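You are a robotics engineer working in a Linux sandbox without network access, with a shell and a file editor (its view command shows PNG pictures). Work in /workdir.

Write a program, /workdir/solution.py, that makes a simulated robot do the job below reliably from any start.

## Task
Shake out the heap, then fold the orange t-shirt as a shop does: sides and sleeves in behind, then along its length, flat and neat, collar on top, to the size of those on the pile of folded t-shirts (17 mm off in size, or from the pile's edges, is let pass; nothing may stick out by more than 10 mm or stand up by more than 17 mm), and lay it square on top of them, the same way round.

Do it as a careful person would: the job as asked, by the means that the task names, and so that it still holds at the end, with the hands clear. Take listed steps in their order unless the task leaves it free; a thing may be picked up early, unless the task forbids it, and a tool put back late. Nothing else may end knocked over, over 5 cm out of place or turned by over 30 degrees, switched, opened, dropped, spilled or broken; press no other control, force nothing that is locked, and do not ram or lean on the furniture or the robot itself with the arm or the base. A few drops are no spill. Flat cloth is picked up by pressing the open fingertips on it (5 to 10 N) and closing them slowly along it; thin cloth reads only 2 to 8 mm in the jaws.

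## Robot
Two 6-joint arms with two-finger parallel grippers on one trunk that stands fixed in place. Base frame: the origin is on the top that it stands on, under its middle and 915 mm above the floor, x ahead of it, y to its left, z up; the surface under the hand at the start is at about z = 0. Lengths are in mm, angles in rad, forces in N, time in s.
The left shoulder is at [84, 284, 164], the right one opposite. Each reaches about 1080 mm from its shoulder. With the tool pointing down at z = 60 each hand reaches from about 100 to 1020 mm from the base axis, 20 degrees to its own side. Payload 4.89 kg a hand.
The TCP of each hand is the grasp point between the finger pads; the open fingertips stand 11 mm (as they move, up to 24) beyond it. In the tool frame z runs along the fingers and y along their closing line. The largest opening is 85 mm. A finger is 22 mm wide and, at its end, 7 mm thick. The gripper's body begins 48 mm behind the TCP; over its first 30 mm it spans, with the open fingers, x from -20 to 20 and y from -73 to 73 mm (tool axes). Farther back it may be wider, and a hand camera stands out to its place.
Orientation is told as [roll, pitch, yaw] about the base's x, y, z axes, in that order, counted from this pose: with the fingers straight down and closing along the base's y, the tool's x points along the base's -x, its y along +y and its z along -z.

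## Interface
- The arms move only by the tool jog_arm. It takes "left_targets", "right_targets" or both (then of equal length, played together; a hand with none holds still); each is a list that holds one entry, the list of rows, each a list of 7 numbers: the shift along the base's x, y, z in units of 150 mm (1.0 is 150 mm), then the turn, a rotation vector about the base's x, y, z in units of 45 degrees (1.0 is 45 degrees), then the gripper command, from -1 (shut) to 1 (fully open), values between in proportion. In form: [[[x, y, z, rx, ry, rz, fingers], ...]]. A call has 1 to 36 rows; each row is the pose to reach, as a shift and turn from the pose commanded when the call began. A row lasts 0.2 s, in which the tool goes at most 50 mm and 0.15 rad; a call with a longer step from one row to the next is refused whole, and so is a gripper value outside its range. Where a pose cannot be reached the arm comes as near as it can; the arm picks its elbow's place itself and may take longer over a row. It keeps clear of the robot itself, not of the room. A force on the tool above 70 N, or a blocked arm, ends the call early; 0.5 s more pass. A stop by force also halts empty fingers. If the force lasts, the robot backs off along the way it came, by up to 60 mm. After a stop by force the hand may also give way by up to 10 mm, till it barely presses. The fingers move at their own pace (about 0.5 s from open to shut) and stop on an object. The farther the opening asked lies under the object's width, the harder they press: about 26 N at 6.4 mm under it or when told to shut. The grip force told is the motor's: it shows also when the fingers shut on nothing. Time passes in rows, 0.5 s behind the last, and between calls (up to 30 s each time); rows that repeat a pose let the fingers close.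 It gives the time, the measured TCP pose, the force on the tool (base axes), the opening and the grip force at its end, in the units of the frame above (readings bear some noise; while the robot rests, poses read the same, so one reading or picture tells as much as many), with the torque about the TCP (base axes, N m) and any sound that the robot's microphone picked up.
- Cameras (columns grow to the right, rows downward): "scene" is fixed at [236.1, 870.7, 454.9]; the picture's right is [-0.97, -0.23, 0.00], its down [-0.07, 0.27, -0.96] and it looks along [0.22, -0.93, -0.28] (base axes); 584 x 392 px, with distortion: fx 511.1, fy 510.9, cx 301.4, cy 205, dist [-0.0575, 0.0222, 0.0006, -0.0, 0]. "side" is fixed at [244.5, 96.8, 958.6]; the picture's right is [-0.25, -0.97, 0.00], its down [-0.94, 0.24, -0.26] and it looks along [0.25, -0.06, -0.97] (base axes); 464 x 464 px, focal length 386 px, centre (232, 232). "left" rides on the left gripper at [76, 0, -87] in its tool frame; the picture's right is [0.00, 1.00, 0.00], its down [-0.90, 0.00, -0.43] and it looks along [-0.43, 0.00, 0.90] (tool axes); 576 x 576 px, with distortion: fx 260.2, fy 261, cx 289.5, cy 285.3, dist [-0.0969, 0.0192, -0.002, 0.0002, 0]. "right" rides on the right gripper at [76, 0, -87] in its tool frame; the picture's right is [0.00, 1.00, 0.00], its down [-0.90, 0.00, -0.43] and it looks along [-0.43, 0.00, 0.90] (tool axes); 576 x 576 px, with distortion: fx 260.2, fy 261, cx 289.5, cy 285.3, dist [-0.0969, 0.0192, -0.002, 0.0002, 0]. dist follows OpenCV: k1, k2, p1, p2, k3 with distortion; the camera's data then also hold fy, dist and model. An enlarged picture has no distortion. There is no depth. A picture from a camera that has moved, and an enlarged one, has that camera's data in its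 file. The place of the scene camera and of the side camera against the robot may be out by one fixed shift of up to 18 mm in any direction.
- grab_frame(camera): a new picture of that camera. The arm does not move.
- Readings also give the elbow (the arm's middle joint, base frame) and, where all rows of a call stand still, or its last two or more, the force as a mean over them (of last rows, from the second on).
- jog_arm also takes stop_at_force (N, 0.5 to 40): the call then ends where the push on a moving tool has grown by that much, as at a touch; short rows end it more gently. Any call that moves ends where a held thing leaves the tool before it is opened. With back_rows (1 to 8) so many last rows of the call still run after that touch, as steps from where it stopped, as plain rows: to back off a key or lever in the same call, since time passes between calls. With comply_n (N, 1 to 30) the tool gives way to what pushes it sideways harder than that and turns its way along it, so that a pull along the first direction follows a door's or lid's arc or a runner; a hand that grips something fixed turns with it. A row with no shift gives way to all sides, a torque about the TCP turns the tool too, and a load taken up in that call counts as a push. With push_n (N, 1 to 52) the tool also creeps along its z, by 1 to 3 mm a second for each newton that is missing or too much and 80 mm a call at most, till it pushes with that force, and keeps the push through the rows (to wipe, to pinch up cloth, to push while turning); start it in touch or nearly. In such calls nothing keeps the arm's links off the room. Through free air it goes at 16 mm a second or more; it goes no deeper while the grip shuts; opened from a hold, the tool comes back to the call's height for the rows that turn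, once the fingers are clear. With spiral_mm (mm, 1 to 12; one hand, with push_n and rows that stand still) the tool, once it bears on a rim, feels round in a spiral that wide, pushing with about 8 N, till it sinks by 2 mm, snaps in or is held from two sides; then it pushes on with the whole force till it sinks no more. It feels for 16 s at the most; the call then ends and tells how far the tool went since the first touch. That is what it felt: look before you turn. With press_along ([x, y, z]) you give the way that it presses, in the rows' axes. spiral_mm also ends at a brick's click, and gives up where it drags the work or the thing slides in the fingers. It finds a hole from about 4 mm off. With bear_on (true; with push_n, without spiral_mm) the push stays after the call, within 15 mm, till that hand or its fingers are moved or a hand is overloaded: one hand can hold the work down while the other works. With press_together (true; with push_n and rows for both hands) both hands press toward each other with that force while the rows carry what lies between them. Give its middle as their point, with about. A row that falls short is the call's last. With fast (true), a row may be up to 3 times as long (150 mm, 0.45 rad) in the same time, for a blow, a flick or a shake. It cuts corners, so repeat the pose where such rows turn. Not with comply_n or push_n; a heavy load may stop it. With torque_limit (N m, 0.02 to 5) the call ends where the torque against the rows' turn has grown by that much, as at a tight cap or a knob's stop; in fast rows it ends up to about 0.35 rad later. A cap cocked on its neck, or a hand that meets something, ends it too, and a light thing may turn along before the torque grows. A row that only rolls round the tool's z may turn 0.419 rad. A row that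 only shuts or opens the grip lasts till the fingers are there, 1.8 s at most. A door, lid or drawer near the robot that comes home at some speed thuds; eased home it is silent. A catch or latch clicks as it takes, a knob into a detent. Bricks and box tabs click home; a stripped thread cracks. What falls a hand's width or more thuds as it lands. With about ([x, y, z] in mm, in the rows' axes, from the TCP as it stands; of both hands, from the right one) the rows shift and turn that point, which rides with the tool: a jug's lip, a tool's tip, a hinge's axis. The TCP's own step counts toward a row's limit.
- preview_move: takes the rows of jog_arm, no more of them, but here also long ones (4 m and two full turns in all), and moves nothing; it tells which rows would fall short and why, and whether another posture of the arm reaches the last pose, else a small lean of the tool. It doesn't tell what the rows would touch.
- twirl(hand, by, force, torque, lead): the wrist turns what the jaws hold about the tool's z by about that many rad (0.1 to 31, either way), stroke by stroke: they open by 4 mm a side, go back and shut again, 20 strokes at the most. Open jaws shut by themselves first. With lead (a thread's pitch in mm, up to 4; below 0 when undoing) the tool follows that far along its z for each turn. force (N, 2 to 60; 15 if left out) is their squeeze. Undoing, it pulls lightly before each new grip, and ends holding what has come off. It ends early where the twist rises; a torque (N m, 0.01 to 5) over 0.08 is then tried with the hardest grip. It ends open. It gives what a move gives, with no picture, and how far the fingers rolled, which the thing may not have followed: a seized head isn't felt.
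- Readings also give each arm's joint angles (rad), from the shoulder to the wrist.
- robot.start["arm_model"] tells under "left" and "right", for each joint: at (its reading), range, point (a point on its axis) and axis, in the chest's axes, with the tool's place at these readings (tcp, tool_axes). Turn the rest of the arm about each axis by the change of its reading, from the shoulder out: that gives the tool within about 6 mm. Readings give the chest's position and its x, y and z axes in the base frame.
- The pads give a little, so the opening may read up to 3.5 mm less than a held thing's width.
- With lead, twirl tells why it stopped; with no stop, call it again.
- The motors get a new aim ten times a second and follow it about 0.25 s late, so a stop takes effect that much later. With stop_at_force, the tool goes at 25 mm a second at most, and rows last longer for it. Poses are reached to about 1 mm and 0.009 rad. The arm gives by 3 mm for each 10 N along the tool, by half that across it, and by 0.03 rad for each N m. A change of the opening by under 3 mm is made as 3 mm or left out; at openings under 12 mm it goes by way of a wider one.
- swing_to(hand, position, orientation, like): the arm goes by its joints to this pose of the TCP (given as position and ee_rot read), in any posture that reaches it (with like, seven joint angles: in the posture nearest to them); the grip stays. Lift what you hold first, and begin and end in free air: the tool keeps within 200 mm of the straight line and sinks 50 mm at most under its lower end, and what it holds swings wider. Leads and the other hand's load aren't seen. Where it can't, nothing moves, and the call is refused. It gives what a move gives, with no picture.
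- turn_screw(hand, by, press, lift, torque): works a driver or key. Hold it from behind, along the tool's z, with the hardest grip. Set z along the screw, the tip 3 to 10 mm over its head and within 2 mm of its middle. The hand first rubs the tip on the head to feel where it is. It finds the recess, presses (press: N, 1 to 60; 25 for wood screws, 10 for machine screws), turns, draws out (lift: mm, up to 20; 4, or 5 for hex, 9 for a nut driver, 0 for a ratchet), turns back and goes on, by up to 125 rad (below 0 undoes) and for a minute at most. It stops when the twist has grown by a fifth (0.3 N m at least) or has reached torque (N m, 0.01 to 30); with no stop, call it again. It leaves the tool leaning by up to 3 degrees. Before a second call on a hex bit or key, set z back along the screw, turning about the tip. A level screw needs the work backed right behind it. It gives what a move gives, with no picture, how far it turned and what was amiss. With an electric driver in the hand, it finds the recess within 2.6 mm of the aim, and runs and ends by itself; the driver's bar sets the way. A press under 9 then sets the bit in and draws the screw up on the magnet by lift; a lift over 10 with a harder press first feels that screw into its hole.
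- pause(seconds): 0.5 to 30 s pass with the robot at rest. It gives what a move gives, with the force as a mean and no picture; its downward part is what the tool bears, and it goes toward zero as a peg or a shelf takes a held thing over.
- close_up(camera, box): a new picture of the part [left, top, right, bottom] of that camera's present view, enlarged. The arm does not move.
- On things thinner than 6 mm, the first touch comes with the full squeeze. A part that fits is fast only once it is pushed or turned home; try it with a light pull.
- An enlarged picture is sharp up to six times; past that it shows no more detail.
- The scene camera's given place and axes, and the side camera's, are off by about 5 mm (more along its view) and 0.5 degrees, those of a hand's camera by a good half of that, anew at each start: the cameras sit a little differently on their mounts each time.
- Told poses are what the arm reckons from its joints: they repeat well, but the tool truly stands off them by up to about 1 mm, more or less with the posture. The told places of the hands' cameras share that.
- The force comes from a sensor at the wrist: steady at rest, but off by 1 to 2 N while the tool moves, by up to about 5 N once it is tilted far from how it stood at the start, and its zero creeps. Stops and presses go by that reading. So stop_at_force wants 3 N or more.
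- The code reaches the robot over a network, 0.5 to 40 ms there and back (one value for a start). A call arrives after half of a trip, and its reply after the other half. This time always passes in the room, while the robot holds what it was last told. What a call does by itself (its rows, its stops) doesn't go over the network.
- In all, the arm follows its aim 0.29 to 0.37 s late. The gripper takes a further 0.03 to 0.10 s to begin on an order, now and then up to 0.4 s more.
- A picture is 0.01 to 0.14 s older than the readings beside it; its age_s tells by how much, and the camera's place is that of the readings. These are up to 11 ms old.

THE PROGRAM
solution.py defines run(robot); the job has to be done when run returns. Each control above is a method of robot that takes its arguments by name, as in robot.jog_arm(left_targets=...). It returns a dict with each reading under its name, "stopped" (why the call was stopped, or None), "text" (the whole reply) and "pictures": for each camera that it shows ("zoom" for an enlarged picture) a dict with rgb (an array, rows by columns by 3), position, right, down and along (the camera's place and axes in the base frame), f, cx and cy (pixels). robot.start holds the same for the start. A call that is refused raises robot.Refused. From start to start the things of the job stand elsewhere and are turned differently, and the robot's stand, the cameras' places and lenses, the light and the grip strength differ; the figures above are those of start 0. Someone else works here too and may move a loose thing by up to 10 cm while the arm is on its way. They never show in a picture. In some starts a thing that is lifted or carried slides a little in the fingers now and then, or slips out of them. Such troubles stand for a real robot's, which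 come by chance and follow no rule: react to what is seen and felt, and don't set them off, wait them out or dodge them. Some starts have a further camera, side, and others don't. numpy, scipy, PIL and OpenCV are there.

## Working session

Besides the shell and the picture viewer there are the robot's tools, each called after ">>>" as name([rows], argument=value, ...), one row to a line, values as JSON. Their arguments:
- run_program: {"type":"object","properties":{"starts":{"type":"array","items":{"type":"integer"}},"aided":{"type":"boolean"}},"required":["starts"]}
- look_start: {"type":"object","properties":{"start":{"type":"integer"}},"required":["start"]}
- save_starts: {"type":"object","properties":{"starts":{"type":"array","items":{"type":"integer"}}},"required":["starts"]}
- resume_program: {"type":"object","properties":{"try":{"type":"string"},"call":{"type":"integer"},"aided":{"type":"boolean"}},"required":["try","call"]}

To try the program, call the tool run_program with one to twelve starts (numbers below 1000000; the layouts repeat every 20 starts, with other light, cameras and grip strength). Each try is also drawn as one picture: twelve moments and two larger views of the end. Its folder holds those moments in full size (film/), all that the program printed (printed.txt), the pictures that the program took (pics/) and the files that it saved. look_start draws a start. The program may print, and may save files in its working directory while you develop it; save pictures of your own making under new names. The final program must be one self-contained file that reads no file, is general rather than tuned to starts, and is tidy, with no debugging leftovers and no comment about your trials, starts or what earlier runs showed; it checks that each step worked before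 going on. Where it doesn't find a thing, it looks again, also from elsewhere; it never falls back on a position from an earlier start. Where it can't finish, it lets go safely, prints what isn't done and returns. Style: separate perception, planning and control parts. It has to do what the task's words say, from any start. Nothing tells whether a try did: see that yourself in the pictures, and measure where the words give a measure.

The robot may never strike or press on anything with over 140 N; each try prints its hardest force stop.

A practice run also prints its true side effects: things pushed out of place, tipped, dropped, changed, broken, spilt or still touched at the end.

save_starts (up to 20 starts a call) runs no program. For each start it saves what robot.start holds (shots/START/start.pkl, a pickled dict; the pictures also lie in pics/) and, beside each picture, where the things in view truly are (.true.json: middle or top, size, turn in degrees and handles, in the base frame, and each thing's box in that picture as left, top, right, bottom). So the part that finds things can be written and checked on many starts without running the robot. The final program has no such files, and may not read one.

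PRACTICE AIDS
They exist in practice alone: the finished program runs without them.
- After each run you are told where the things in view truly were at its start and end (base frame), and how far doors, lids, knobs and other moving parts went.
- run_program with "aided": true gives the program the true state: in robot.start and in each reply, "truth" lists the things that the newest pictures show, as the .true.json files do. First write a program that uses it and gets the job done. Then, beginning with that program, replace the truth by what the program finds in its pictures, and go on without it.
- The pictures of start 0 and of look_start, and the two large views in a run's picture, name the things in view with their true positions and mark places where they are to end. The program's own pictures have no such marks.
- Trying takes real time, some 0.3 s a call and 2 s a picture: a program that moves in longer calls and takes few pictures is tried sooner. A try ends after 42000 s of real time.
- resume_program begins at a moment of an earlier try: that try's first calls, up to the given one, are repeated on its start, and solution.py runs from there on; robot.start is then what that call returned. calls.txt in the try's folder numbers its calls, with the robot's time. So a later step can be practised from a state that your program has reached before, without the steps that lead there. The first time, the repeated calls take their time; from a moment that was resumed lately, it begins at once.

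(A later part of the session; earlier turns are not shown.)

>>> run_program(starts=[26,40,42,43,45,47,52,54,57,81,88,99], aided=true)

```text
start 26: the program ran to its end; ended at 709 s after 442 calls; force stops 0; side effects: none; picture: runs/025_start26/film.png
truly, at the start (base frame, mm): orange t-shirt middle [332.0, 80.0, 35.0], its own corners (two of the hem, then the upper outer ends) [[288.0, 87.0, 1.0], [338.0, 107.0, 2.0], [448.0, 89.0, 1.0], [292.0, 22.0, 1.0]], the middle of its top edge [362.0, 79.0, 56.0], 18% lying open; salad spinner lid middle [578.0, 530.0, 148.0], turned to -0.0 degrees (shut 0.0, open 100.0); ramekin middle [559.0, -247.0, 23.0], turned -75.0 degrees; salad spinner basket middle [580.0, 530.0, 63.0], turned to 0.0 degrees (shut 0.0, open 90.0); sealed box of foil sheets middle [765.0, -100.0, 45.0], turned -76.0 degrees; salad spinner middle [580.0, 522.0, 70.0], turned -90.0 degrees; nutcracker lever middle [838.0, 363.0, 245.0], turned to 85.0 degrees (shut 0.0, open 85.0); salad spinner crank middle [580.0, 375.0, 69.0], turned to -0.0 degrees (shut 0.0, open 360.0); paper towel roll middle [824.0, 502.0, 140.0], turned -3.0 degrees; hand coffee mill crank middle [465.0, 810.0, 169.0], turned to 0.0 degrees (shut 0.0, open 360.0); rinsed brussels sprout middle [768.0, 601.0, 16.0], turned -3.0 degrees; rinsed brussels sprout middle [781.0, 648.0, 16.0], turned 1.0 degrees; hand coffee mill middle [530.0, 810.0, 74.0], turned -90.0 degrees; rinsed brussels sprout middle [753.0, 711.0, 16.0], turned -12.0 degrees; walnut middle [677.0, 279.0, 14.0], turned -73.0 degrees; hand coffee mill grounds drawer middle [502.0, 810.0, 35.0], slid to 0.0 (shut 0.0, open 75.0)
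truly, at the end (base frame, mm): orange t-shirt middle [262.0, 501.0, 55.0], its own corners (two of the hem, then the upper outer ends) [[350.0, 524.0, 59.0], [352.0, 471.0, 60.0], [258.0, 452.0, 51.0], [295.0, 496.0, 47.0]], the middle of its top edge [373.0, 500.0, 43.0], 27% lying open; folded blue t-shirt middle [270.0, 503.0, 31.0], turned -89.0 degrees; folded green t-shirt middle [272.0, 498.0, 10.0], turned -91.0 degrees; salad spinner lid middle [578.0, 530.0, 148.0], turned to -0.0 degrees (shut 0.0, open 100.0); lid middle [265.0, 760.0, 56.0], turned -90.0 degrees; salad spinner basket middle [580.0, 530.0, 63.0], turned to 0.0 degrees (shut 0.0, open 90.0); salad spinner middle [580.0, 522.0, 70.0], turned -90.0 degrees; snap lid tub middle [265.0, 760.0, 29.0], turned -90.0 degrees; salad spinner crank middle [580.0, 375.0, 69.0], turned to -0.0 degrees (shut 0.0, open 360.0); hand coffee mill crank middle [465.0, 810.0, 169.0], turned to 0.0 degrees (shut 0.0, open 360.0); hand coffee mill grounds drawer middle [502.0, 810.0, 35.0], slid to 0.0 (shut 0.0, open 75.0); hand coffee mill middle [530.0, 810.0, 74.0], turned -90.0 degrees; lid middle [280.0, 910.0, 119.0], turned -90.0 degrees; preserving jar middle [280.0, 910.0, 62.0], turned -90.0 degrees
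truly, parts that move: salad spinner lid turns from 0 (shut) to 100 (open) degrees: -0 at the start, -0 to -0 on the way, -0 at the end; salad spinner basket turns from 0 (shut) to 90 (open) degrees: 0 at the start, 0 to 0 on the way, 0 at the end; nutcracker lever turns from 0 (shut) to 85 (open) degrees: 85 at the start, 85 to 85 on the way, 85 at the end; salad spinner crank turns from 0 (shut) to 360 (open) degrees: -0 at the start, -0 to -0 on the way, -0 at the end; hand coffee mill crank turns from 0 (shut) to 360 (open) degrees: 0 at the start, 0 to 0 on the way, 0 at the end; hand coffee mill grounds drawer slides from 0 (shut) to 75 (open) mm: 0 at the start, 0 to 0 on the way, 0 at the end
Starting over: the arms cannot reach the shirt
Starting over: the arms cannot reach the shirt
error

start 40: the program ran to its end; ended at 199 s after 159 calls; force stops 0; side effects: none; picture: runs/025_start40/film.png
truly, at the start (base frame, mm): orange t-shirt middle [358.0, 80.0, 35.0], its own corners (two of the hem, then the upper outer ends) [[402.0, 73.0, 1.0], [352.0, 53.0, 2.0], [242.0, 71.0, 1.0], [398.0, 138.0, 1.0]], the middle of its top edge [329.0, 81.0, 56.0], 18% lying open; salad spinner crank middle [580.0, 375.0, 69.0], turned to -0.0 degrees (shut 0.0, open 360.0); salad spinner lid middle [578.0, 530.0, 148.0], turned to -0.0 degrees (shut 0.0, open 100.0); sealed box of foil sheets middle [765.0, -100.0, 45.0], turned -76.0 degrees; ramekin middle [592.0, -239.0, 23.0], turned -102.0 degrees; nutcracker lever middle [832.0, 358.0, 245.0], turned to 85.0 degrees (shut 0.0, open 85.0); salad spinner middle [580.0, 522.0, 70.0], turned -90.0 degrees; salad spinner basket middle [580.0, 530.0, 63.0], turned to 0.0 degrees (shut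 0.0, open 90.0); walnut middle [674.0, 141.0, 14.0], turned 8.0 degrees; walnut middle [680.0, 289.0, 14.0], turned -80.0 degrees; walnut middle [697.0, 217.0, 14.0], turned -59.0 degrees; folded blue t-shirt middle [299.0, 514.0, 31.0], turned -85.0 degrees; paper towel roll middle [792.0, 495.0, 140.0], turned -3.0 degrees; folded green t-shirt middle [303.0, 513.0, 10.0], turned -86.0 degrees
truly, at the end (base frame, mm): orange t-shirt middle [289.0, 515.0, 54.0], its own corners (two of the hem, then the upper outer ends) [[368.0, 538.0, 60.0], [378.0, 489.0, 60.0], [287.0, 464.0, 50.0], [281.0, 592.0, 52.0]], the middle of its top edge [393.0, 530.0, 43.0], 26% lying open; hand coffee mill crank middle [465.0, 810.0, 169.0], turned to 0.0 degrees (shut 0.0, open 360.0); salad spinner lid middle [578.0, 530.0, 148.0], turned to -0.0 degrees (shut 0.0, open 100.0); lid middle [265.0, 760.0, 56.0], turned -90.0 degrees; folded blue t-shirt middle [298.0, 515.0, 31.0], turned -87.0 degrees; salad spinner basket middle [580.0, 530.0, 63.0], turned to 0.0 degrees (shut 0.0, open 90.0); folded green t-shirt middle [303.0, 512.0, 10.0], turned -89.0 degrees; salad spinner middle [580.0, 522.0, 70.0], turned -90.0 degrees; lid middle [280.0, 910.0, 119.0], turned -90.0 degrees; snap lid tub middle [265.0, 760.0, 29.0], turned -90.0 degrees; hand coffee mill middle [530.0, 810.0, 74.0], turned -90.0 degrees; hand coffee mill grounds drawer middle [502.0, 810.0, 35.0], slid to 0.0 (shut 0.0, open 75.0); salad spinner crank middle [580.0, 375.0, 69.0], turned to -0.0 degrees (shut 0.0, open 360.0); preserving jar middle [280.0, 910.0, 62.0], turned -90.0 degrees
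truly, parts that move: salad spinner crank turns from 0 (shut) to 360 (open) degrees: -0 at the start, -0 to -0 on the way, -0 at the end; salad spinner lid turns from 0 (shut) to 100 (open) degrees: -0 at the start, -0 to -0 on the way, -0 at the end; nutcracker lever turns from 0 (shut) to 85 (open) degrees: 85 at the start, 85 to 85 on the way, 85 at the end; salad spinner basket turns from 0 (shut) to 90 (open) degrees: 0 at the start, 0 to 0 on the way, 0 at the end; hand coffee mill crank turns from 0 (shut) to 360 (open) degrees: 0 at the start, 0 to 0 on the way, 0 at the end; hand coffee mill grounds drawer slides from 0 (shut) to 75 (open) mm: 0 at the start, 0 to 0 on the way, 0 at the end

start 42: the program ran to its end; ended at 734 s after 483 calls; force stops 0; side effects: child tee is still touched; picture: runs/025_start42/film.png
truly, at the start (base frame, mm): orange t-shirt middle [354.0, 77.0, 32.0], its own corners (two of the hem, then the upper outer ends) [[350.0, 156.0, 1.0], [358.0, 84.0, 1.0], [256.0, 28.0, 1.0], [431.0, 132.0, 1.0]], the middle of its top edge [332.0, -7.0, 5.0], 21% lying open; salad spinner lid middle [578.0, 530.0, 148.0], turned to -0.0 degrees (shut 0.0, open 100.0); nutcracker lever middle [825.0, 384.0, 245.0], turned to 85.0 degrees (shut 0.0, open 85.0); paper towel roll middle [810.0, 509.0, 140.0], turned -2.0 degrees; salad spinner basket middle [580.0, 530.0, 63.0], turned to 0.0 degrees (shut 0.0, open 90.0); salad spinner middle [580.0, 522.0, 70.0], turned -90.0 degrees; salad spinner crank middle [580.0, 375.0, 69.0], turned to -0.0 degrees (shut 0.0, open 360.0); ramekin middle [571.0, -223.0, 23.0], turned -116.0 degrees; rinsed brussels sprout middle [730.0, 602.0, 16.0], turned -2.0 degrees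; sealed box of foil sheets middle [765.0, -100.0, 45.0], turned -76.0 degrees; walnut middle [658.0, 289.0, 14.0], turned -74.0 degrees; rinsed brussels sprout middle [782.0, 624.0, 16.0], turned 5.0 degrees; rinsed brussels sprout middle [764.0, 708.0, 16.0], turned -9.0 degrees; hand coffee mill crank middle [465.0, 810.0, 169.0], turned to 0.0 degrees (shut 0.0, open 360.0); nutcracker middle [826.0, 281.0, 37.0], turned 1.0 degrees; walnut middle [694.0, 209.0, 14.0], turned -62.0 degrees
truly, at the end (base frame, mm): orange t-shirt middle [335.0, 45.0, 11.0], its own corners (two of the hem, then the upper outer ends) [[297.0, 148.0, 2.0], [336.0, 300.0, 42.0], [328.0, -32.0, 21.0], [248.0, -165.0, 7.0]], the middle of its top edge [471.0, -94.0, 14.0], 54% lying open; folded blue t-shirt middle [257.0, 519.0, 31.0], turned -110.0 degrees; folded green t-shirt middle [256.0, 515.0, 10.0], turned -111.0 degrees; salad spinner crank middle [580.0, 375.0, 69.0], turned to -0.0 degrees (shut 0.0, open 360.0); walnut middle [658.0, 289.0, 14.0], turned -74.0 degrees; salad spinner middle [580.0, 522.0, 70.0], turned -90.0 degrees; salad spinner basket middle [580.0, 530.0, 63.0], turned to 0.0 degrees (shut 0.0, open 90.0); salad spinner lid middle [578.0, 530.0, 148.0], turned to -0.0 degrees (shut 0.0, open 100.0); walnut middle [694.0, 209.0, 14.0], turned -62.0 degrees; walnut middle [706.0, 120.0, 14.0], turned -1.0 degrees
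truly, parts that move: salad spinner lid turns from 0 (shut) to 100 (open) degrees: -0 at the start, -0 to -0 on the way, -0 at the end; nutcracker lever turns from 0 (shut) to 85 (open) degrees: 85 at the start, 85 to 85 on the way, 85 at the end; salad spinner basket turns from 0 (shut) to 90 (open) degrees: 0 at the start, 0 to 0 on the way, 0 at the end; salad spinner crank turns from 0 (shut) to 360 (open) degrees: -0 at the start, -0 to -0 on the way, -0 at the end; hand coffee mill crank turns from 0 (shut) to 360 (open) degrees: 0 at the start, 0 to 0 on the way, 0 at the end; hand coffee mill grounds drawer slides from 0 (shut) to 75 (open) mm: 0 at the start, 0 to 0 on the way, 0 at the end
Starting over: the shirt sticks out over the pile by 12 mm
Starting over: the arms cannot reach the shirt
error

start 43: the program ran to its end; ended at 313 s after 220 calls; force stops 0; side effects: none; picture: runs/025_start43/film.png
truly, at the start (base frame, mm): orange t-shirt middle [354.0, 77.0, 32.0], its own corners (two of the hem, then the upper outer ends) [[350.0, 156.0, 1.0], [358.0, 84.0, 1.0], [256.0, 28.0, 1.0], [431.0, 132.0, 1.0]], the middle of its top edge [332.0, -7.0, 5.0], 21% lying open; salad spinner lid middle [578.0, 530.0, 148.0], turned to -0.0 degrees (shut 0.0, open 100.0); salad spinner crank middle [580.0, 375.0, 69.0], turned to -0.0 degrees (shut 0.0, open 360.0); salad spinner basket middle [580.0, 530.0, 63.0], turned to 0.0 degrees (shut 0.0, open 90.0); salad spinner middle [580.0, 522.0, 70.0], turned -90.0 degrees; nutcracker lever middle [833.0, 369.0, 245.0], turned to 85.0 degrees (shut 0.0, open 85.0); ramekin middle [587.0, -274.0, 23.0], turned -101.0 degrees; sealed box of foil sheets middle [765.0, -100.0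, 45.0], turned -76.0 degrees; walnut middle [699.0, 278.0, 14.0], turned -122.0 degrees; paper towel roll middle [846.0, 507.0, 140.0], turned -2.0 degrees; folded blue t-shirt middle [285.0, 518.0, 31.0], turned -84.0 degrees; walnut middle [695.0, 206.0, 14.0], turned -55.0 degrees; rinsed brussels sprout middle [731.0, 591.0, 16.0], turned 2.0 degrees; folded green t-shirt middle [289.0, 517.0, 10.0], turned -86.0 degrees; walnut middle [672.0, 127.0, 14.0], turned -25.0 degrees; hand coffee mill crank middle [465.0, 810.0, 169.0], turned to 0.0 degrees (shut 0.0, open 360.0)
truly, at the end (base frame, mm): orange t-shirt middle [281.0, 515.0, 54.0], its own corners (two of the hem, then the upper outer ends) [[362.0, 534.0, 51.0], [374.0, 501.0, 57.0], [283.0, 470.0, 51.0], [280.0, 573.0, 51.0]], the middle of its top edge [388.0, 516.0, 43.0], 26% lying open; hand coffee mill crank middle [465.0, 810.0, 169.0], turned to 0.0 degrees (shut 0.0, open 360.0); salad spinner lid middle [578.0, 530.0, 148.0], turned to -0.0 degrees (shut 0.0, open 100.0); lid middle [265.0, 760.0, 56.0], turned -90.0 degrees; folded blue t-shirt middle [287.0, 519.0, 31.0], turned -85.0 degrees; salad spinner basket middle [580.0, 530.0, 63.0], turned to 0.0 degrees (shut 0.0, open 90.0); folded green t-shirt middle [292.0, 517.0, 10.0], turned -87.0 degrees; salad spinner middle [580.0, 522.0, 70.0], turned -90.0 degrees; lid middle [280.0, 910.0, 119.0], turned -90.0 degrees; snap lid tub middle [265.0, 760.0, 29.0], turned -90.0 degrees; hand coffee mill middle [530.0, 810.0, 74.0], turned -90.0 degrees; hand coffee mill grounds drawer middle [502.0, 810.0, 35.0], slid to 0.0 (shut 0.0, open 75.0); salad spinner crank middle [580.0, 375.0, 69.0], turned to -0.0 degrees (shut 0.0,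 open 360.0); preserving jar middle [280.0, 910.0, 62.0], turned -90.0 degrees
truly, parts that move: salad spinner lid turns from 0 (shut) to 100 (open) degrees: -0 at the start, -0 to -0 on the way, -0 at the end; salad spinner crank turns from 0 (shut) to 360 (open) degrees: -0 at the start, -0 to -0 on the way, -0 at the end; salad spinner basket turns from 0 (shut) to 90 (open) degrees: 0 at the start, 0 to 0 on the way, 0 at the end; nutcracker lever turns from 0 (shut) to 85 (open) degrees: 85 at the start, 85 to 85 on the way, 85 at the end; hand coffee mill crank turns from 0 (shut) to 360 (open) degrees: 0 at the start, 0 to 0 on the way, 0 at the end; hand coffee mill grounds drawer slides from 0 (shut) to 75 (open) mm: 0 at the start, 0 to 0 on the way, 0 at the end

start 45: the program ran to its end; ended at 667 s after 468 calls; force stops 0; side effects: child tee is still touched; picture: runs/025_start45/film.png
truly, at the start (base frame, mm): orange t-shirt middle [332.0, 80.0, 35.0], its own corners (two of the hem, then the upper outer ends) [[288.0, 87.0, 1.0], [338.0, 107.0, 2.0], [448.0, 89.0, 1.0], [292.0, 22.0, 1.0]], the middle of its top edge [362.0, 79.0, 56.0], 18% lying open; salad spinner lid middle [578.0, 530.0, 148.0], turned to -0.0 degrees (shut 0.0, open 100.0); salad spinner crank middle [580.0, 375.0, 69.0], turned to -0.0 degrees (shut 0.0, open 360.0); salad spinner basket middle [580.0, 530.0, 63.0], turned to 0.0 degrees (shut 0.0, open 90.0); salad spinner middle [580.0, 522.0, 70.0], turned -90.0 degrees; ramekin middle [554.0, -256.0, 23.0], turned -72.0 degrees; nutcracker lever middle [835.0, 382.0, 245.0], turned to 85.0 degrees (shut 0.0, open 85.0); sealed box of foil sheets middle [765.0, -100.0, 45.0],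 turned -76.0 degrees; folded blue t-shirt middle [300.0, 500.0, 31.0], turned -100.0 degrees; folded green t-shirt middle [300.0, 489.0, 10.0], turned -101.0 degrees; walnut middle [704.0, 273.0, 14.0], turned -111.0 degrees; walnut middle [687.0, 206.0, 14.0], turned -50.0 degrees; paper towel roll middle [819.0, 512.0, 140.0], turned 2.0 degrees; walnut middle [662.0, 122.0, 14.0], turned -21.0 degrees
truly, at the end (base frame, mm): orange t-shirt middle [347.0, 41.0, 7.0], its own corners (two of the hem, then the upper outer ends) [[551.0, 190.0, 20.0], [549.0, -109.0, 25.0], [252.0, -106.0, 1.0], [251.0, 241.0, 1.0]], the middle of its top edge [148.0, 41.0, 2.0], 88% lying open; walnut middle [662.0, 122.0, 14.0], turned -21.0 degrees; walnut middle [687.0, 206.0, 14.0], turned -50.0 degrees; ramekin middle [554.0, -256.0, 23.0], turned -72.0 degrees; walnut middle [704.0, 273.0, 14.0], turned -111.0 degrees; salad spinner crank middle [580.0, 375.0, 69.0], turned to -0.0 degrees (shut 0.0, open 360.0); sealed box of foil sheets middle [765.0, -100.0, 45.0], turned -76.0 degrees; nutcracker middle [836.0, 279.0, 37.0], turned 1.0 degrees; salad spinner middle [580.0, 522.0, 70.0], turned -90.0 degrees; salad spinner basket middle [580.0, 530.0, 63.0], turned to 0.0 degrees (shut 0.0, open 90.0); salad spinner lid middle [578.0, 530.0, 148.0], turned to -0.0 degrees (shut 0.0, open 100.0); nutcracker lever middle [835.0, 382.0, 245.0], turned to 85.0 degrees (shut 0.0, open 85.0); folded blue t-shirt middle [287.0, 505.0, 31.0], turned -102.0 degrees; folded green t-shirt middle [287.0, 496.0, 10.0], turned -103.0 degrees; paper towel roll middle [819.0, 512.0, 140.0], turned 2.0 degrees
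truly, parts that move: salad spinner lid turns from 0 (shut) to 100 (open) degrees: -0 at the start, -0 to -0 on the way, -0 at the end; salad spinner crank turns from 0 (shut) to 360 (open) degrees: -0 at the start, -0 to -0 on the way, -0 at the end; salad spinner basket turns from 0 (shut) to 90 (open) degrees: 0 at the start, 0 to 0 on the way, 0 at the end; nutcracker lever turns from 0 (shut) to 85 (open) degrees: 85 at the start, 85 to 85 on the way, 85 at the end; hand coffee mill crank turns from 0 (shut) to 360 (open) degrees: 0 at the start, 0 to 0 on the way, 0 at the end; hand coffee mill grounds drawer slides from 0 (shut) to 75 (open) mm: 0 at the start, 0 to 0 on the way, 0 at the end
Starting over: the shirt sticks out over the pile by 10 mm
Starting over: the length is off by 20 mm
error

start 47: the program ran to its end; ended at 349 s after 254 calls; force stops 0; side effects: none; picture: runs/025_start47/film.png
truly, at the start (base frame, mm): orange t-shirt middle [336.0, 83.0, 32.0], its own corners (two of the hem, then the upper outer ends) [[340.0, 4.0, 1.0], [332.0, 76.0, 1.0], [434.0, 132.0, 1.0], [259.0, 28.0, 1.0]], the middle of its top edge [358.0, 167.0, 5.0], 21% lying open; salad spinner lid middle [578.0, 530.0, 148.0], turned to -0.0 degrees (shut 0.0, open 100.0); salad spinner crank middle [580.0, 375.0, 69.0], turned to -0.0 degrees (shut 0.0, open 360.0); salad spinner middle [580.0, 522.0, 70.0], turned -90.0 degrees; salad spinner basket middle [580.0, 530.0, 63.0], turned to 0.0 degrees (shut 0.0, open 90.0); walnut middle [659.0, 272.0, 14.0], turned -75.0 degrees; nutcracker lever middle [824.0, 374.0, 245.0], turned to 85.0 degrees (shut 0.0, open 85.0); paper towel roll middle [790.0, 501.0, 140.0], turned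 -1.0 degrees; folded blue t-shirt middle [305.0, 506.0, 31.0], turned -86.0 degrees; folded green t-shirt middle [309.0, 504.0, 10.0], turned -87.0 degrees; walnut middle [687.0, 206.0, 14.0], turned -50.0 degrees; ramekin middle [582.0, -240.0, 23.0], turned -79.0 degrees; sealed box of foil sheets middle [765.0, -100.0, 45.0], turned -76.0 degrees; walnut middle [707.0, 128.0, 14.0], turned -10.0 degrees; nutcracker middle [824.0, 271.0, 37.0], turned 0.0 degrees; hand coffee mill crank middle [465.0, 810.0, 169.0], turned to 0.0 degrees (shut 0.0, open 360.0)
truly, at the end (base frame, mm): orange t-shirt middle [290.0, 506.0, 53.0], its own corners (two of the hem, then the upper outer ends) [[367.0, 534.0, 51.0], [370.0, 496.0, 56.0], [294.0, 434.0, 51.0], [320.0, 569.0, 51.0]], the middle of its top edge [408.0, 509.0, 43.0], 28% lying open; hand coffee mill crank middle [465.0, 810.0, 169.0], turned to 0.0 degrees (shut 0.0, open 360.0); salad spinner lid middle [578.0, 530.0, 148.0], turned to -0.0 degrees (shut 0.0, open 100.0); lid middle [265.0, 760.0, 56.0], turned -90.0 degrees; folded blue t-shirt middle [303.0, 505.0, 31.0], turned -86.0 degrees; salad spinner basket middle [580.0, 530.0, 63.0], turned to 0.0 degrees (shut 0.0, open 90.0); salad spinner middle [580.0, 522.0, 70.0], turned -90.0 degrees; folded green t-shirt middle [308.0, 503.0, 10.0], turned -87.0 degrees; lid middle [280.0, 910.0, 119.0], turned -90.0 degrees; snap lid tub middle [265.0, 760.0, 29.0], turned -90.0 degrees; hand coffee mill middle [530.0, 810.0, 74.0], turned -90.0 degrees; hand coffee mill grounds drawer middle [502.0, 810.0, 35.0], slid to 0.0 (shut 0.0, open 75.0); salad spinner crank middle [580.0, 375.0, 69.0], turned to -0.0 degrees (shut 0.0, open 360.0); preserving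 jar middle [280.0, 910.0, 62.0], turned -90.0 degrees
truly, parts that move: salad spinner lid turns from 0 (shut) to 100 (open) degrees: -0 at the start, -0 to -0 on the way, -0 at the end; salad spinner crank turns from 0 (shut) to 360 (open) degrees: -0 at the start, -0 to -0 on the way, -0 at the end; salad spinner basket turns from 0 (shut) to 90 (open) degrees: 0 at the start, 0 to 0 on the way, 0 at the end; nutcracker lever turns from 0 (shut) to 85 (open) degrees: 85 at the start, 85 to 85 on the way, 85 at the end; hand coffee mill crank turns from 0 (shut) to 360 (open) degrees: 0 at the start, 0 to 0 on the way, 0 at the end; hand coffee mill grounds drawer slides from 0 (shut) to 75 (open) mm: 0 at the start, 0 to 0 on the way, 0 at the end

start 52: the program ran to its end; ended at 679 s after 432 calls; force stops 0; side effects: child tee is still touched; picture: runs/025_start52/film.png
truly, at the start (base frame, mm): orange t-shirt middle [354.0, 77.0, 32.0], its own corners (two of the hem, then the upper outer ends) [[350.0, 156.0, 1.0], [358.0, 84.0, 1.0], [256.0, 28.0, 1.0], [431.0, 132.0, 1.0]], the middle of its top edge [332.0, -7.0, 5.0], 21% lying open; salad spinner lid middle [578.0, 530.0, 148.0], turned to -0.0 degrees (shut 0.0, open 100.0); salad spinner crank middle [580.0, 375.0, 69.0], turned to -0.0 degrees (shut 0.0, open 360.0); nutcracker lever middle [817.0, 372.0, 245.0], turned to 85.0 degrees (shut 0.0, open 85.0); salad spinner basket middle [580.0, 530.0, 63.0], turned to 0.0 degrees (shut 0.0, open 90.0); salad spinner middle [580.0, 522.0, 70.0], turned -90.0 degrees; walnut middle [699.0, 293.0, 14.0], turned -97.0 degrees; paper towel roll middle [807.0, 499.0, 140.0], turned 3.0 degrees; walnut middle [676.0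, 219.0, 14.0], turned -79.0 degrees; ramekin middle [561.0, -279.0, 23.0], turned -105.0 degrees; sealed box of foil sheets middle [765.0, -100.0, 45.0], turned -76.0 degrees; folded blue t-shirt middle [304.0, 532.0, 31.0], turned -82.0 degrees; walnut middle [656.0, 121.0, 14.0], turned 0.0 degrees; folded green t-shirt middle [308.0, 533.0, 10.0], turned -83.0 degrees; nutcracker middle [821.0, 269.0, 37.0], turned 3.0 degrees
truly, at the end (base frame, mm): orange t-shirt middle [351.0, -63.0, 12.0], its own corners (two of the hem, then the upper outer ends) [[297.0, -202.0, 2.0], [375.0, -305.0, 37.0], [347.0, 41.0, 22.0], [467.0, 75.0, 1.0]], the middle of its top edge [278.0, 73.0, 5.0], 46% lying open; ramekin middle [561.0, -279.0, 23.0], turned -105.0 degrees; salad spinner lid middle [578.0, 530.0, 148.0], turned to -0.0 degrees (shut 0.0, open 100.0); salad spinner crank middle [580.0, 375.0, 69.0], turned to -0.0 degrees (shut 0.0, open 360.0); folded blue t-shirt middle [304.0, 532.0, 31.0], turned -82.0 degrees; salad spinner basket middle [580.0, 530.0, 63.0], turned to 0.0 degrees (shut 0.0, open 90.0); salad spinner middle [580.0, 522.0, 70.0], turned -90.0 degrees; folded green t-shirt middle [308.0, 533.0, 10.0], turned -83.0 degrees
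truly, parts that move: salad spinner lid turns from 0 (shut) to 100 (open) degrees: -0 at the start, -0 to -0 on the way, -0 at the end; salad spinner crank turns from 0 (shut) to 360 (open) degrees: -0 at the start, -0 to -0 on the way, -0 at the end; nutcracker lever turns from 0 (shut) to 85 (open) degrees: 85 at the start, 85 to 85 on the way, 85 at the end; salad spinner basket turns from 0 (shut) to 90 (open) degrees: 0 at the start, 0 to 0 on the way, 0 at the end; hand coffee mill crank turns from 0 (shut) to 360 (open) degrees: 0 at the start, 0 to 0 on the way, 0 at the end; hand coffee mill grounds drawer slides from 0 (shut) to 75 (open) mm: 0 at the start, 0 to 0 on the way, 0 at the end
Starting over: the arms cannot reach the shirt
Starting over: the arms cannot reach the shirt
error

start 54: the program ran to its end; ended at 716 s after 442 calls; force stops 0; side effects: child tee is still touched; picture: runs/025_start54/film.png
truly, at the start (base frame, mm): orange t-shirt middle [336.0, 83.0, 32.0], its own corners (two of the hem, then the upper outer ends) [[340.0, 4.0, 1.0], [332.0, 76.0, 1.0], [434.0, 132.0, 1.0], [259.0, 28.0, 1.0]], the middle of its top edge [358.0, 167.0, 5.0], 21% lying open; ramekin middle [557.0, -235.0, 23.0], turned -88.0 degrees; sealed box of foil sheets middle [765.0, -100.0, 45.0], turned -76.0 degrees; salad spinner lid middle [578.0, 530.0, 148.0], turned to -0.0 degrees (shut 0.0, open 100.0); salad spinner crank middle [580.0, 375.0, 69.0], turned to -0.0 degrees (shut 0.0, open 360.0); nutcracker lever middle [811.0, 354.0, 245.0], turned to 85.0 degrees (shut 0.0, open 85.0); salad spinner basket middle [580.0, 530.0, 63.0], turned to 0.0 degrees (shut 0.0, open 90.0); salad spinner middle [580.0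, 522.0, 70.0], turned -90.0 degrees; walnut middle [659.0, 282.0, 14.0], turned -93.0 degrees; walnut middle [689.0, 207.0, 14.0], turned -46.0 degrees; walnut middle [667.0, 131.0, 14.0], turned -6.0 degrees; paper towel roll middle [841.0, 485.0, 140.0], turned 1.0 degrees
truly, at the end (base frame, mm): orange t-shirt middle [312.0, -9.0, 10.0], its own corners (two of the hem, then the upper outer ends) [[505.0, 124.0, 9.0], [460.0, -190.0, 12.0], [272.0, -207.0, 25.0], [245.0, 178.0, 1.0]], the middle of its top edge [308.0, -4.0, 2.0], 60% lying open; ramekin middle [557.0, -235.0, 23.0], turned -88.0 degrees; folded green t-shirt middle [263.0, 519.0, 10.0], turned -83.0 degrees; folded blue t-shirt middle [259.0, 518.0, 31.0], turned -82.0 degrees; salad spinner crank middle [580.0, 375.0, 69.0], turned to -0.0 degrees (shut 0.0, open 360.0); walnut middle [667.0, 131.0, 14.0], turned -6.0 degrees; walnut middle [659.0, 282.0, 14.0], turned -93.0 degrees; walnut middle [689.0, 207.0, 14.0], turned -46.0 degrees
truly, parts that move: salad spinner lid turns from 0 (shut) to 100 (open) degrees: -0 at the start, -0 to -0 on the way, -0 at the end; salad spinner crank turns from 0 (shut) to 360 (open) degrees: -0 at the start, -0 to -0 on the way, -0 at the end; nutcracker lever turns from 0 (shut) to 85 (open) degrees: 85 at the start, 85 to 85 on the way, 85 at the end; salad spinner basket turns from 0 (shut) to 90 (open) degrees: 0 at the start, 0 to 0 on the way, 0 at the end; hand coffee mill crank turns from 0 (shut) to 360 (open) degrees: 0 at the start, 0 to 0 on the way, 0 at the end; hand coffee mill grounds drawer slides from 0 (shut) to 75 (open) mm: 0 at the start, 0 to 0 on the way, 0 at the end
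Starting over: the arms cannot reach the shirt
Starting over: the arms cannot reach the shirt
error

start 57: the program ran to its end; ended at 413 s after 303 calls; force stops 0; side effects: none; picture: runs/025_start57/film.png
truly, at the start (base frame, mm): orange t-shirt middle [358.0, 80.0, 35.0], its own corners (two of the hem, then the upper outer ends) [[402.0, 73.0, 1.0], [352.0, 53.0, 2.0], [242.0, 70.0, 1.0], [398.0, 138.0, 1.0]], the middle of its top edge [329.0, 81.0, 56.0], 18% lying open; salad spinner lid middle [578.0, 530.0, 148.0], turned to -0.0 degrees (shut 0.0, open 100.0); nutcracker lever middle [810.0, 368.0, 245.0], turned to 85.0 degrees (shut 0.0, open 85.0); salad spinner crank middle [580.0, 375.0, 69.0], turned to -0.0 degrees (shut 0.0, open 360.0); salad spinner basket middle [580.0, 530.0, 63.0], turned to 0.0 degrees (shut 0.0, open 90.0); sealed box of foil sheets middle [765.0, -100.0, 45.0], turned -76.0 degrees; salad spinner middle [580.0, 522.0, 70.0], turned -90.0 degrees; ramekin middle [540.0, -276.0, 23.0], turned -103.0 degrees; paper towel roll middle [807.0, 506.0, 140.0], turned 0.0 degrees; walnut middle [686.0, 275.0, 14.0], turned -84.0 degrees; walnut middle [662.0, 132.0, 14.0], turned -12.0 degrees; walnut middle [687.0, 206.0, 14.0], turned -50.0 degrees; folded blue t-shirt middle [284.0, 527.0, 31.0], turned -79.0 degrees
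truly, at the end (base frame, mm): orange t-shirt middle [274.0, 524.0, 54.0], its own corners (two of the hem, then the upper outer ends) [[355.0, 571.0, 52.0], [368.0, 513.0, 53.0], [295.0, 464.0, 50.0], [253.0, 564.0, 51.0]], the middle of its top edge [380.0, 548.0, 43.0], 26% lying open; hand coffee mill crank middle [465.0, 810.0, 169.0], turned to 0.0 degrees (shut 0.0, open 360.0); salad spinner lid middle [578.0, 530.0, 148.0], turned to -0.0 degrees (shut 0.0, open 100.0); lid middle [265.0, 760.0, 56.0], turned -90.0 degrees; folded blue t-shirt middle [284.0, 527.0, 31.0], turned -79.0 degrees; salad spinner basket middle [580.0, 530.0, 63.0], turned to 0.0 degrees (shut 0.0, open 90.0); folded green t-shirt middle [288.0, 528.0, 10.0], turned -80.0 degrees; salad spinner middle [580.0, 522.0, 70.0], turned -90.0 degrees; lid middle [280.0, 910.0, 119.0], turned -90.0 degrees; snap lid tub middle [265.0, 760.0, 29.0], turned -90.0 degrees; hand coffee mill middle [530.0, 810.0, 74.0], turned -90.0 degrees; hand coffee mill grounds drawer middle [502.0, 810.0, 35.0], slid to 0.0 (shut 0.0, open 75.0); salad spinner crank middle [580.0, 375.0, 69.0], turned to -0.0 degrees (shut 0.0, open 360.0); preserving jar middle [280.0, 910.0, 62.0], turned -90.0 degrees
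truly, parts that move: salad spinner lid turns from 0 (shut) to 100 (open) degrees: -0 at the start, -0 to -0 on the way, -0 at the end; nutcracker lever turns from 0 (shut) to 85 (open) degrees: 85 at the start, 85 to 85 on the way, 85 at the end; salad spinner crank turns from 0 (shut) to 360 (open) degrees: -0 at the start, -0 to -0 on the way, -0 at the end; salad spinner basket turns from 0 (shut) to 90 (open) degrees: 0 at the start, 0 to 0 on the way, 0 at the end; hand coffee mill crank turns from 0 (shut) to 360 (open) degrees: 0 at the start, 0 to 0 on the way, 0 at the end; hand coffee mill grounds drawer slides from 0 (shut) to 75 (open) mm: 0 at the start, 0 to 0 on the way, 0 at the end
Starting over: the arms have no room for a move

start 81: the program ran to its end; ended at 599 s after 414 calls; force stops 0; side effects: none; picture: runs/025_start81/film.png
truly, at the start (base frame, mm): orange t-shirt middle [354.0, 77.0, 32.0], its own corners (two of the hem, then the upper outer ends) [[350.0, 156.0, 1.0], [358.0, 84.0, 1.0], [256.0, 28.0, 1.0], [431.0, 132.0, 1.0]], the middle of its top edge [332.0, -7.0, 5.0], 21% lying open; salad spinner crank middle [580.0, 375.0, 69.0], turned to -0.0 degrees (shut 0.0, open 360.0); salad spinner lid middle [578.0, 530.0, 148.0], turned to -0.0 degrees (shut 0.0, open 100.0); nutcracker lever middle [813.0, 381.0, 245.0], turned to 85.0 degrees (shut 0.0, open 85.0); salad spinner middle [580.0, 522.0, 70.0], turned -90.0 degrees; salad spinner basket middle [580.0, 530.0, 63.0], turned to 0.0 degrees (shut 0.0, open 90.0); walnut middle [667.0, 285.0, 14.0], turned -86.0 degrees; ramekin middle [583.0, -265.0, 23.0], turned -117.0 degrees; walnut middle [681.0, 217.0, 14.0], turned -49.0 degrees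; paper towel roll middle [800.0, 510.0, 140.0], turned 0.0 degrees; sealed box of foil sheets middle [765.0, -100.0, 45.0], turned -76.0 degrees; walnut middle [680.0, 131.0, 14.0], turned -20.0 degrees; nutcracker middle [817.0, 278.0, 37.0], turned 3.0 degrees
truly, at the end (base frame, mm): orange t-shirt middle [283.0, 582.0, 54.0], its own corners (two of the hem, then the upper outer ends) [[345.0, 630.0, 56.0], [374.0, 594.0, 58.0], [322.0, 512.0, 51.0], [246.0, 640.0, 51.0]], the middle of its top edge [382.0, 623.0, 43.0], 27% lying open; hand coffee mill crank middle [465.0, 810.0, 169.0], turned to 0.0 degrees (shut 0.0, open 360.0); salad spinner lid middle [578.0, 530.0, 148.0], turned to -0.0 degrees (shut 0.0, open 100.0); folded blue t-shirt middle [293.0, 582.0, 31.0], turned -67.0 degrees; lid middle [265.0, 760.0, 56.0], turned -90.0 degrees; salad spinner basket middle [580.0, 530.0, 63.0], turned to 0.0 degrees (shut 0.0, open 90.0); folded green t-shirt middle [288.0, 537.0, 10.0], turned -87.0 degrees; salad spinner middle [580.0, 522.0, 70.0], turned -90.0 degrees; lid middle [280.0, 910.0, 119.0], turned -90.0 degrees; snap lid tub middle [265.0, 760.0, 29.0], turned -90.0 degrees; hand coffee mill middle [530.0, 810.0, 74.0], turned -90.0 degrees; hand coffee mill grounds drawer middle [502.0, 810.0, 35.0], slid to 0.0 (shut 0.0, open 75.0); salad spinner crank middle [580.0, 375.0, 69.0], turned to -0.0 degrees (shut 0.0, open 360.0); preserving jar middle [280.0, 910.0, 62.0], turned -90.0 degrees
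truly, parts that move: salad spinner crank turns from 0 (shut) to 360 (open) degrees: -0 at the start, -0 to -0 on the way, -0 at the end; salad spinner lid turns from 0 (shut) to 100 (open) degrees: -0 at the start, -0 to -0 on the way, -0 at the end; nutcracker lever turns from 0 (shut) to 85 (open) degrees: 85 at the start, 85 to 85 on the way, 85 at the end; salad spinner basket turns from 0 (shut) to 90 (open) degrees: 0 at the start, 0 to 0 on the way, 0 at the end; hand coffee mill crank turns from 0 (shut) to 360 (open) degrees: 0 at the start, 0 to 0 on the way, 0 at the end; hand coffee mill grounds drawer slides from 0 (shut) to 75 (open) mm: 0 at the start, 0 to 0 on the way, 0 at the end
Starting over: the length is off by 17 mm

start 88: the program ran to its end; ended at 659 s after 417 calls; force stops 0; side effects: none; picture: runs/025_start88/film.png
truly, at the start (base frame, mm): orange t-shirt middle [354.0, 77.0, 32.0], its own corners (two of the hem, then the upper outer ends) [[350.0, 156.0, 1.0], [358.0, 84.0, 1.0], [256.0, 28.0, 1.0], [431.0, 132.0, 1.0]], the middle of its top edge [332.0, -7.0, 5.0], 21% lying open; salad spinner lid middle [578.0, 530.0, 148.0], turned to -0.0 degrees (shut 0.0, open 100.0); salad spinner crank middle [580.0, 375.0, 69.0], turned to -0.0 degrees (shut 0.0, open 360.0); salad spinner basket middle [580.0, 530.0, 63.0], turned to -0.0 degrees (shut 0.0, open 90.0); salad spinner middle [580.0, 522.0, 70.0], turned -90.0 degrees; nutcracker lever middle [833.0, 378.0, 245.0], turned to 85.0 degrees (shut 0.0, open 85.0); paper towel roll middle [800.0, 505.0, 140.0], turned 1.0 degrees; walnut middle [668.0, 274.0, 14.0], turned -103.0 degrees; walnut middle [687.0, 206.0, 14.0], turned -50.0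 degrees; rinsed brussels sprout middle [730.0, 605.0, 16.0], turned 1.0 degrees; ramekin middle [563.0, -242.0, 23.0], turned -112.0 degrees; sealed box of foil sheets middle [765.0, -100.0, 45.0], turned -76.0 degrees; nutcracker middle [828.0, 275.0, 37.0], turned -2.0 degrees; walnut middle [701.0, 148.0, 14.0], turned -4.0 degrees; folded blue t-shirt middle [360.0, 621.0, 26.0], turned -94.0 degrees; folded green t-shirt middle [266.0, 514.0, 10.0], turned -95.0 degrees
truly, at the end (base frame, mm): orange t-shirt middle [481.0, 37.0, 14.0], its own corners (two of the hem, then the upper outer ends) [[557.0, 49.0, 10.0], [556.0, 13.0, 16.0], [487.0, -25.0, 14.0], [487.0, 106.0, 13.0]], the middle of its top edge [597.0, 39.0, 2.0], 27% lying open; hand coffee mill crank middle [465.0, 810.0, 169.0], turned to 0.0 degrees (shut 0.0, open 360.0); salad spinner lid middle [578.0, 530.0, 148.0], turned to -0.0 degrees (shut 0.0, open 100.0); folded blue t-shirt middle [348.0, 638.0, 26.0], turned -84.0 degrees; lid middle [265.0, 775.0, 56.0], turned -90.0 degrees; salad spinner basket middle [580.0, 530.0, 63.0], turned to -0.0 degrees (shut 0.0, open 90.0); salad spinner middle [580.0, 522.0, 70.0], turned -90.0 degrees; folded green t-shirt middle [268.0, 527.0, 10.0], turned -90.0 degrees; lid middle [280.0, 910.0, 119.0], turned -90.0 degrees; snap lid tub middle [265.0, 775.0, 29.0], turned -90.0 degrees; hand coffee mill middle [530.0, 810.0, 74.0], turned -90.0 degrees; hand coffee mill grounds drawer middle [502.0, 810.0, 35.0], slid to 0.0 (shut 0.0, open 75.0); salad spinner crank middle [580.0, 375.0, 69.0], turned to -0.0 degrees (shut 0.0, open 360.0); preserving jar middle [280.0, 910.0, 62.0], turned -90.0 degrees
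truly, parts that move: salad spinner lid turns from 0 (shut) to 100 (open) degrees: -0 at the start, -0 to -0 on the way, -0 at the end; salad spinner crank turns from 0 (shut) to 360 (open) degrees: -0 at the start, -0 to -0 on the way, -0 at the end; salad spinner basket turns from 0 (shut) to 90 (open) degrees: -0 at the start, -0 to -0 on the way, -0 at the end; nutcracker lever turns from 0 (shut) to 85 (open) degrees: 85 at the start, 85 to 85 on the way, 85 at the end; hand coffee mill crank turns from 0 (shut) to 360 (open) degrees: 0 at the start, 0 to 0 on the way, 0 at the end; hand coffee mill grounds drawer slides from 0 (shut) to 75 (open) mm: 0 at the start, 0 to 0 on the way, 0 at the end
Starting over: the width is off by 90 mm
Starting over: the arms cannot reach the shirt
Starting over: the arms cannot reach the shirt
error

start 99: the program ran to its end; ended at 473 s after 335 calls; force stops 0; side effects: none; picture: runs/025_start99/film.png
truly, at the start (base frame, mm): orange t-shirt middle [336.0, 83.0, 32.0], its own corners (two of the hem, then the upper outer ends) [[340.0, 4.0, 1.0], [332.0, 76.0, 1.0], [434.0, 132.0, 1.0], [259.0, 28.0, 1.0]], the middle of its top edge [358.0, 167.0, 5.0], 21% lying open; salad spinner lid middle [578.0, 530.0, 148.0], turned to -0.0 degrees (shut 0.0, open 100.0); salad spinner crank middle [580.0, 375.0, 69.0], turned to -0.0 degrees (shut 0.0, open 360.0); salad spinner basket middle [580.0, 530.0, 63.0], turned to 0.0 degrees (shut 0.0, open 90.0); salad spinner middle [580.0, 522.0, 70.0], turned -90.0 degrees; nutcracker lever middle [815.0, 386.0, 245.0], turned to 85.0 degrees (shut 0.0, open 85.0); ramekin middle [591.0, -252.0, 23.0], turned -84.0 degrees; walnut middle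 [659.0, 290.0, 14.0], turned -104.0 degrees; paper towel roll middle [800.0, 510.0, 140.0], turned 0.0 degrees; sealed box of foil sheets middle [765.0, -100.0, 45.0], turned -76.0 degrees; folded blue t-shirt middle [294.0, 524.0, 31.0], turned -115.0 degrees; walnut middle [673.0, 215.0, 14.0], turned -50.0 degrees; folded green t-shirt middle [292.0, 524.0, 10.0], turned -117.0 degrees; walnut middle [678.0, 127.0, 14.0], turned -14.0 degrees; nutcracker middle [811.0, 283.0, 37.0], turned -2.0 degrees
truly, at the end (base frame, mm): orange t-shirt middle [280.0, 531.0, 54.0], its own corners (two of the hem, then the upper outer ends) [[370.0, 522.0, 61.0], [346.0, 478.0, 58.0], [266.0, 480.0, 51.0], [314.0, 608.0, 49.0]], the middle of its top edge [380.0, 491.0, 43.0], 28% lying open; hand coffee mill crank middle [465.0, 810.0, 169.0], turned to 0.0 degrees (shut 0.0, open 360.0); salad spinner lid middle [578.0, 530.0, 148.0], turned to -0.0 degrees (shut 0.0, open 100.0); lid middle [265.0, 760.0, 56.0], turned -90.0 degrees; folded blue t-shirt middle [294.0, 524.0, 31.0], turned -115.0 degrees; salad spinner basket middle [580.0, 530.0, 63.0], turned to 0.0 degrees (shut 0.0, open 90.0); folded green t-shirt middle [292.0, 524.0, 10.0], turned -117.0 degrees; salad spinner middle [580.0, 522.0, 70.0], turned -90.0 degrees; lid middle [280.0, 910.0, 119.0], turned -90.0 degrees; snap lid tub middle [265.0, 760.0, 29.0], turned -90.0 degrees; hand coffee mill middle [530.0, 810.0, 74.0], turned -90.0 degrees; hand coffee mill grounds drawer middle [502.0, 810.0, 35.0], slid to 0.0 (shut 0.0, open 75.0); salad spinner crank middle [580.0, 375.0, 69.0], turned to -0.0 degrees (shut 0.0, open 360.0); preserving jar middle [280.0, 910.0, 62.0], turned -90.0 degrees
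truly, parts that move: salad spinner lid turns from 0 (shut) to 100 (open) degrees: -0 at the start, -0 to -0 on the way, -0 at the end; salad spinner crank turns from 0 (shut) to 360 (open) degrees: -0 at the start, -0 to -0 on the way, -0 at the end; salad spinner basket turns from 0 (shut) to 90 (open) degrees: 0 at the start, 0 to 0 on the way, 0 at the end; nutcracker lever turns from 0 (shut) to 85 (open) degrees: 85 at the start, 85 to 85 on the way, 85 at the end; hand coffee mill crank turns from 0 (shut) to 360 (open) degrees: 0 at the start, 0 to 0 on the way, 0 at the end; hand coffee mill grounds drawer slides from 0 (shut) to 75 (open) mm: 0 at the start, 0 to 0 on the way, 0 at the end
Starting over: stopped in row 3 (left hand): the held thing left the tool; the commanded pose is now the measured one
```

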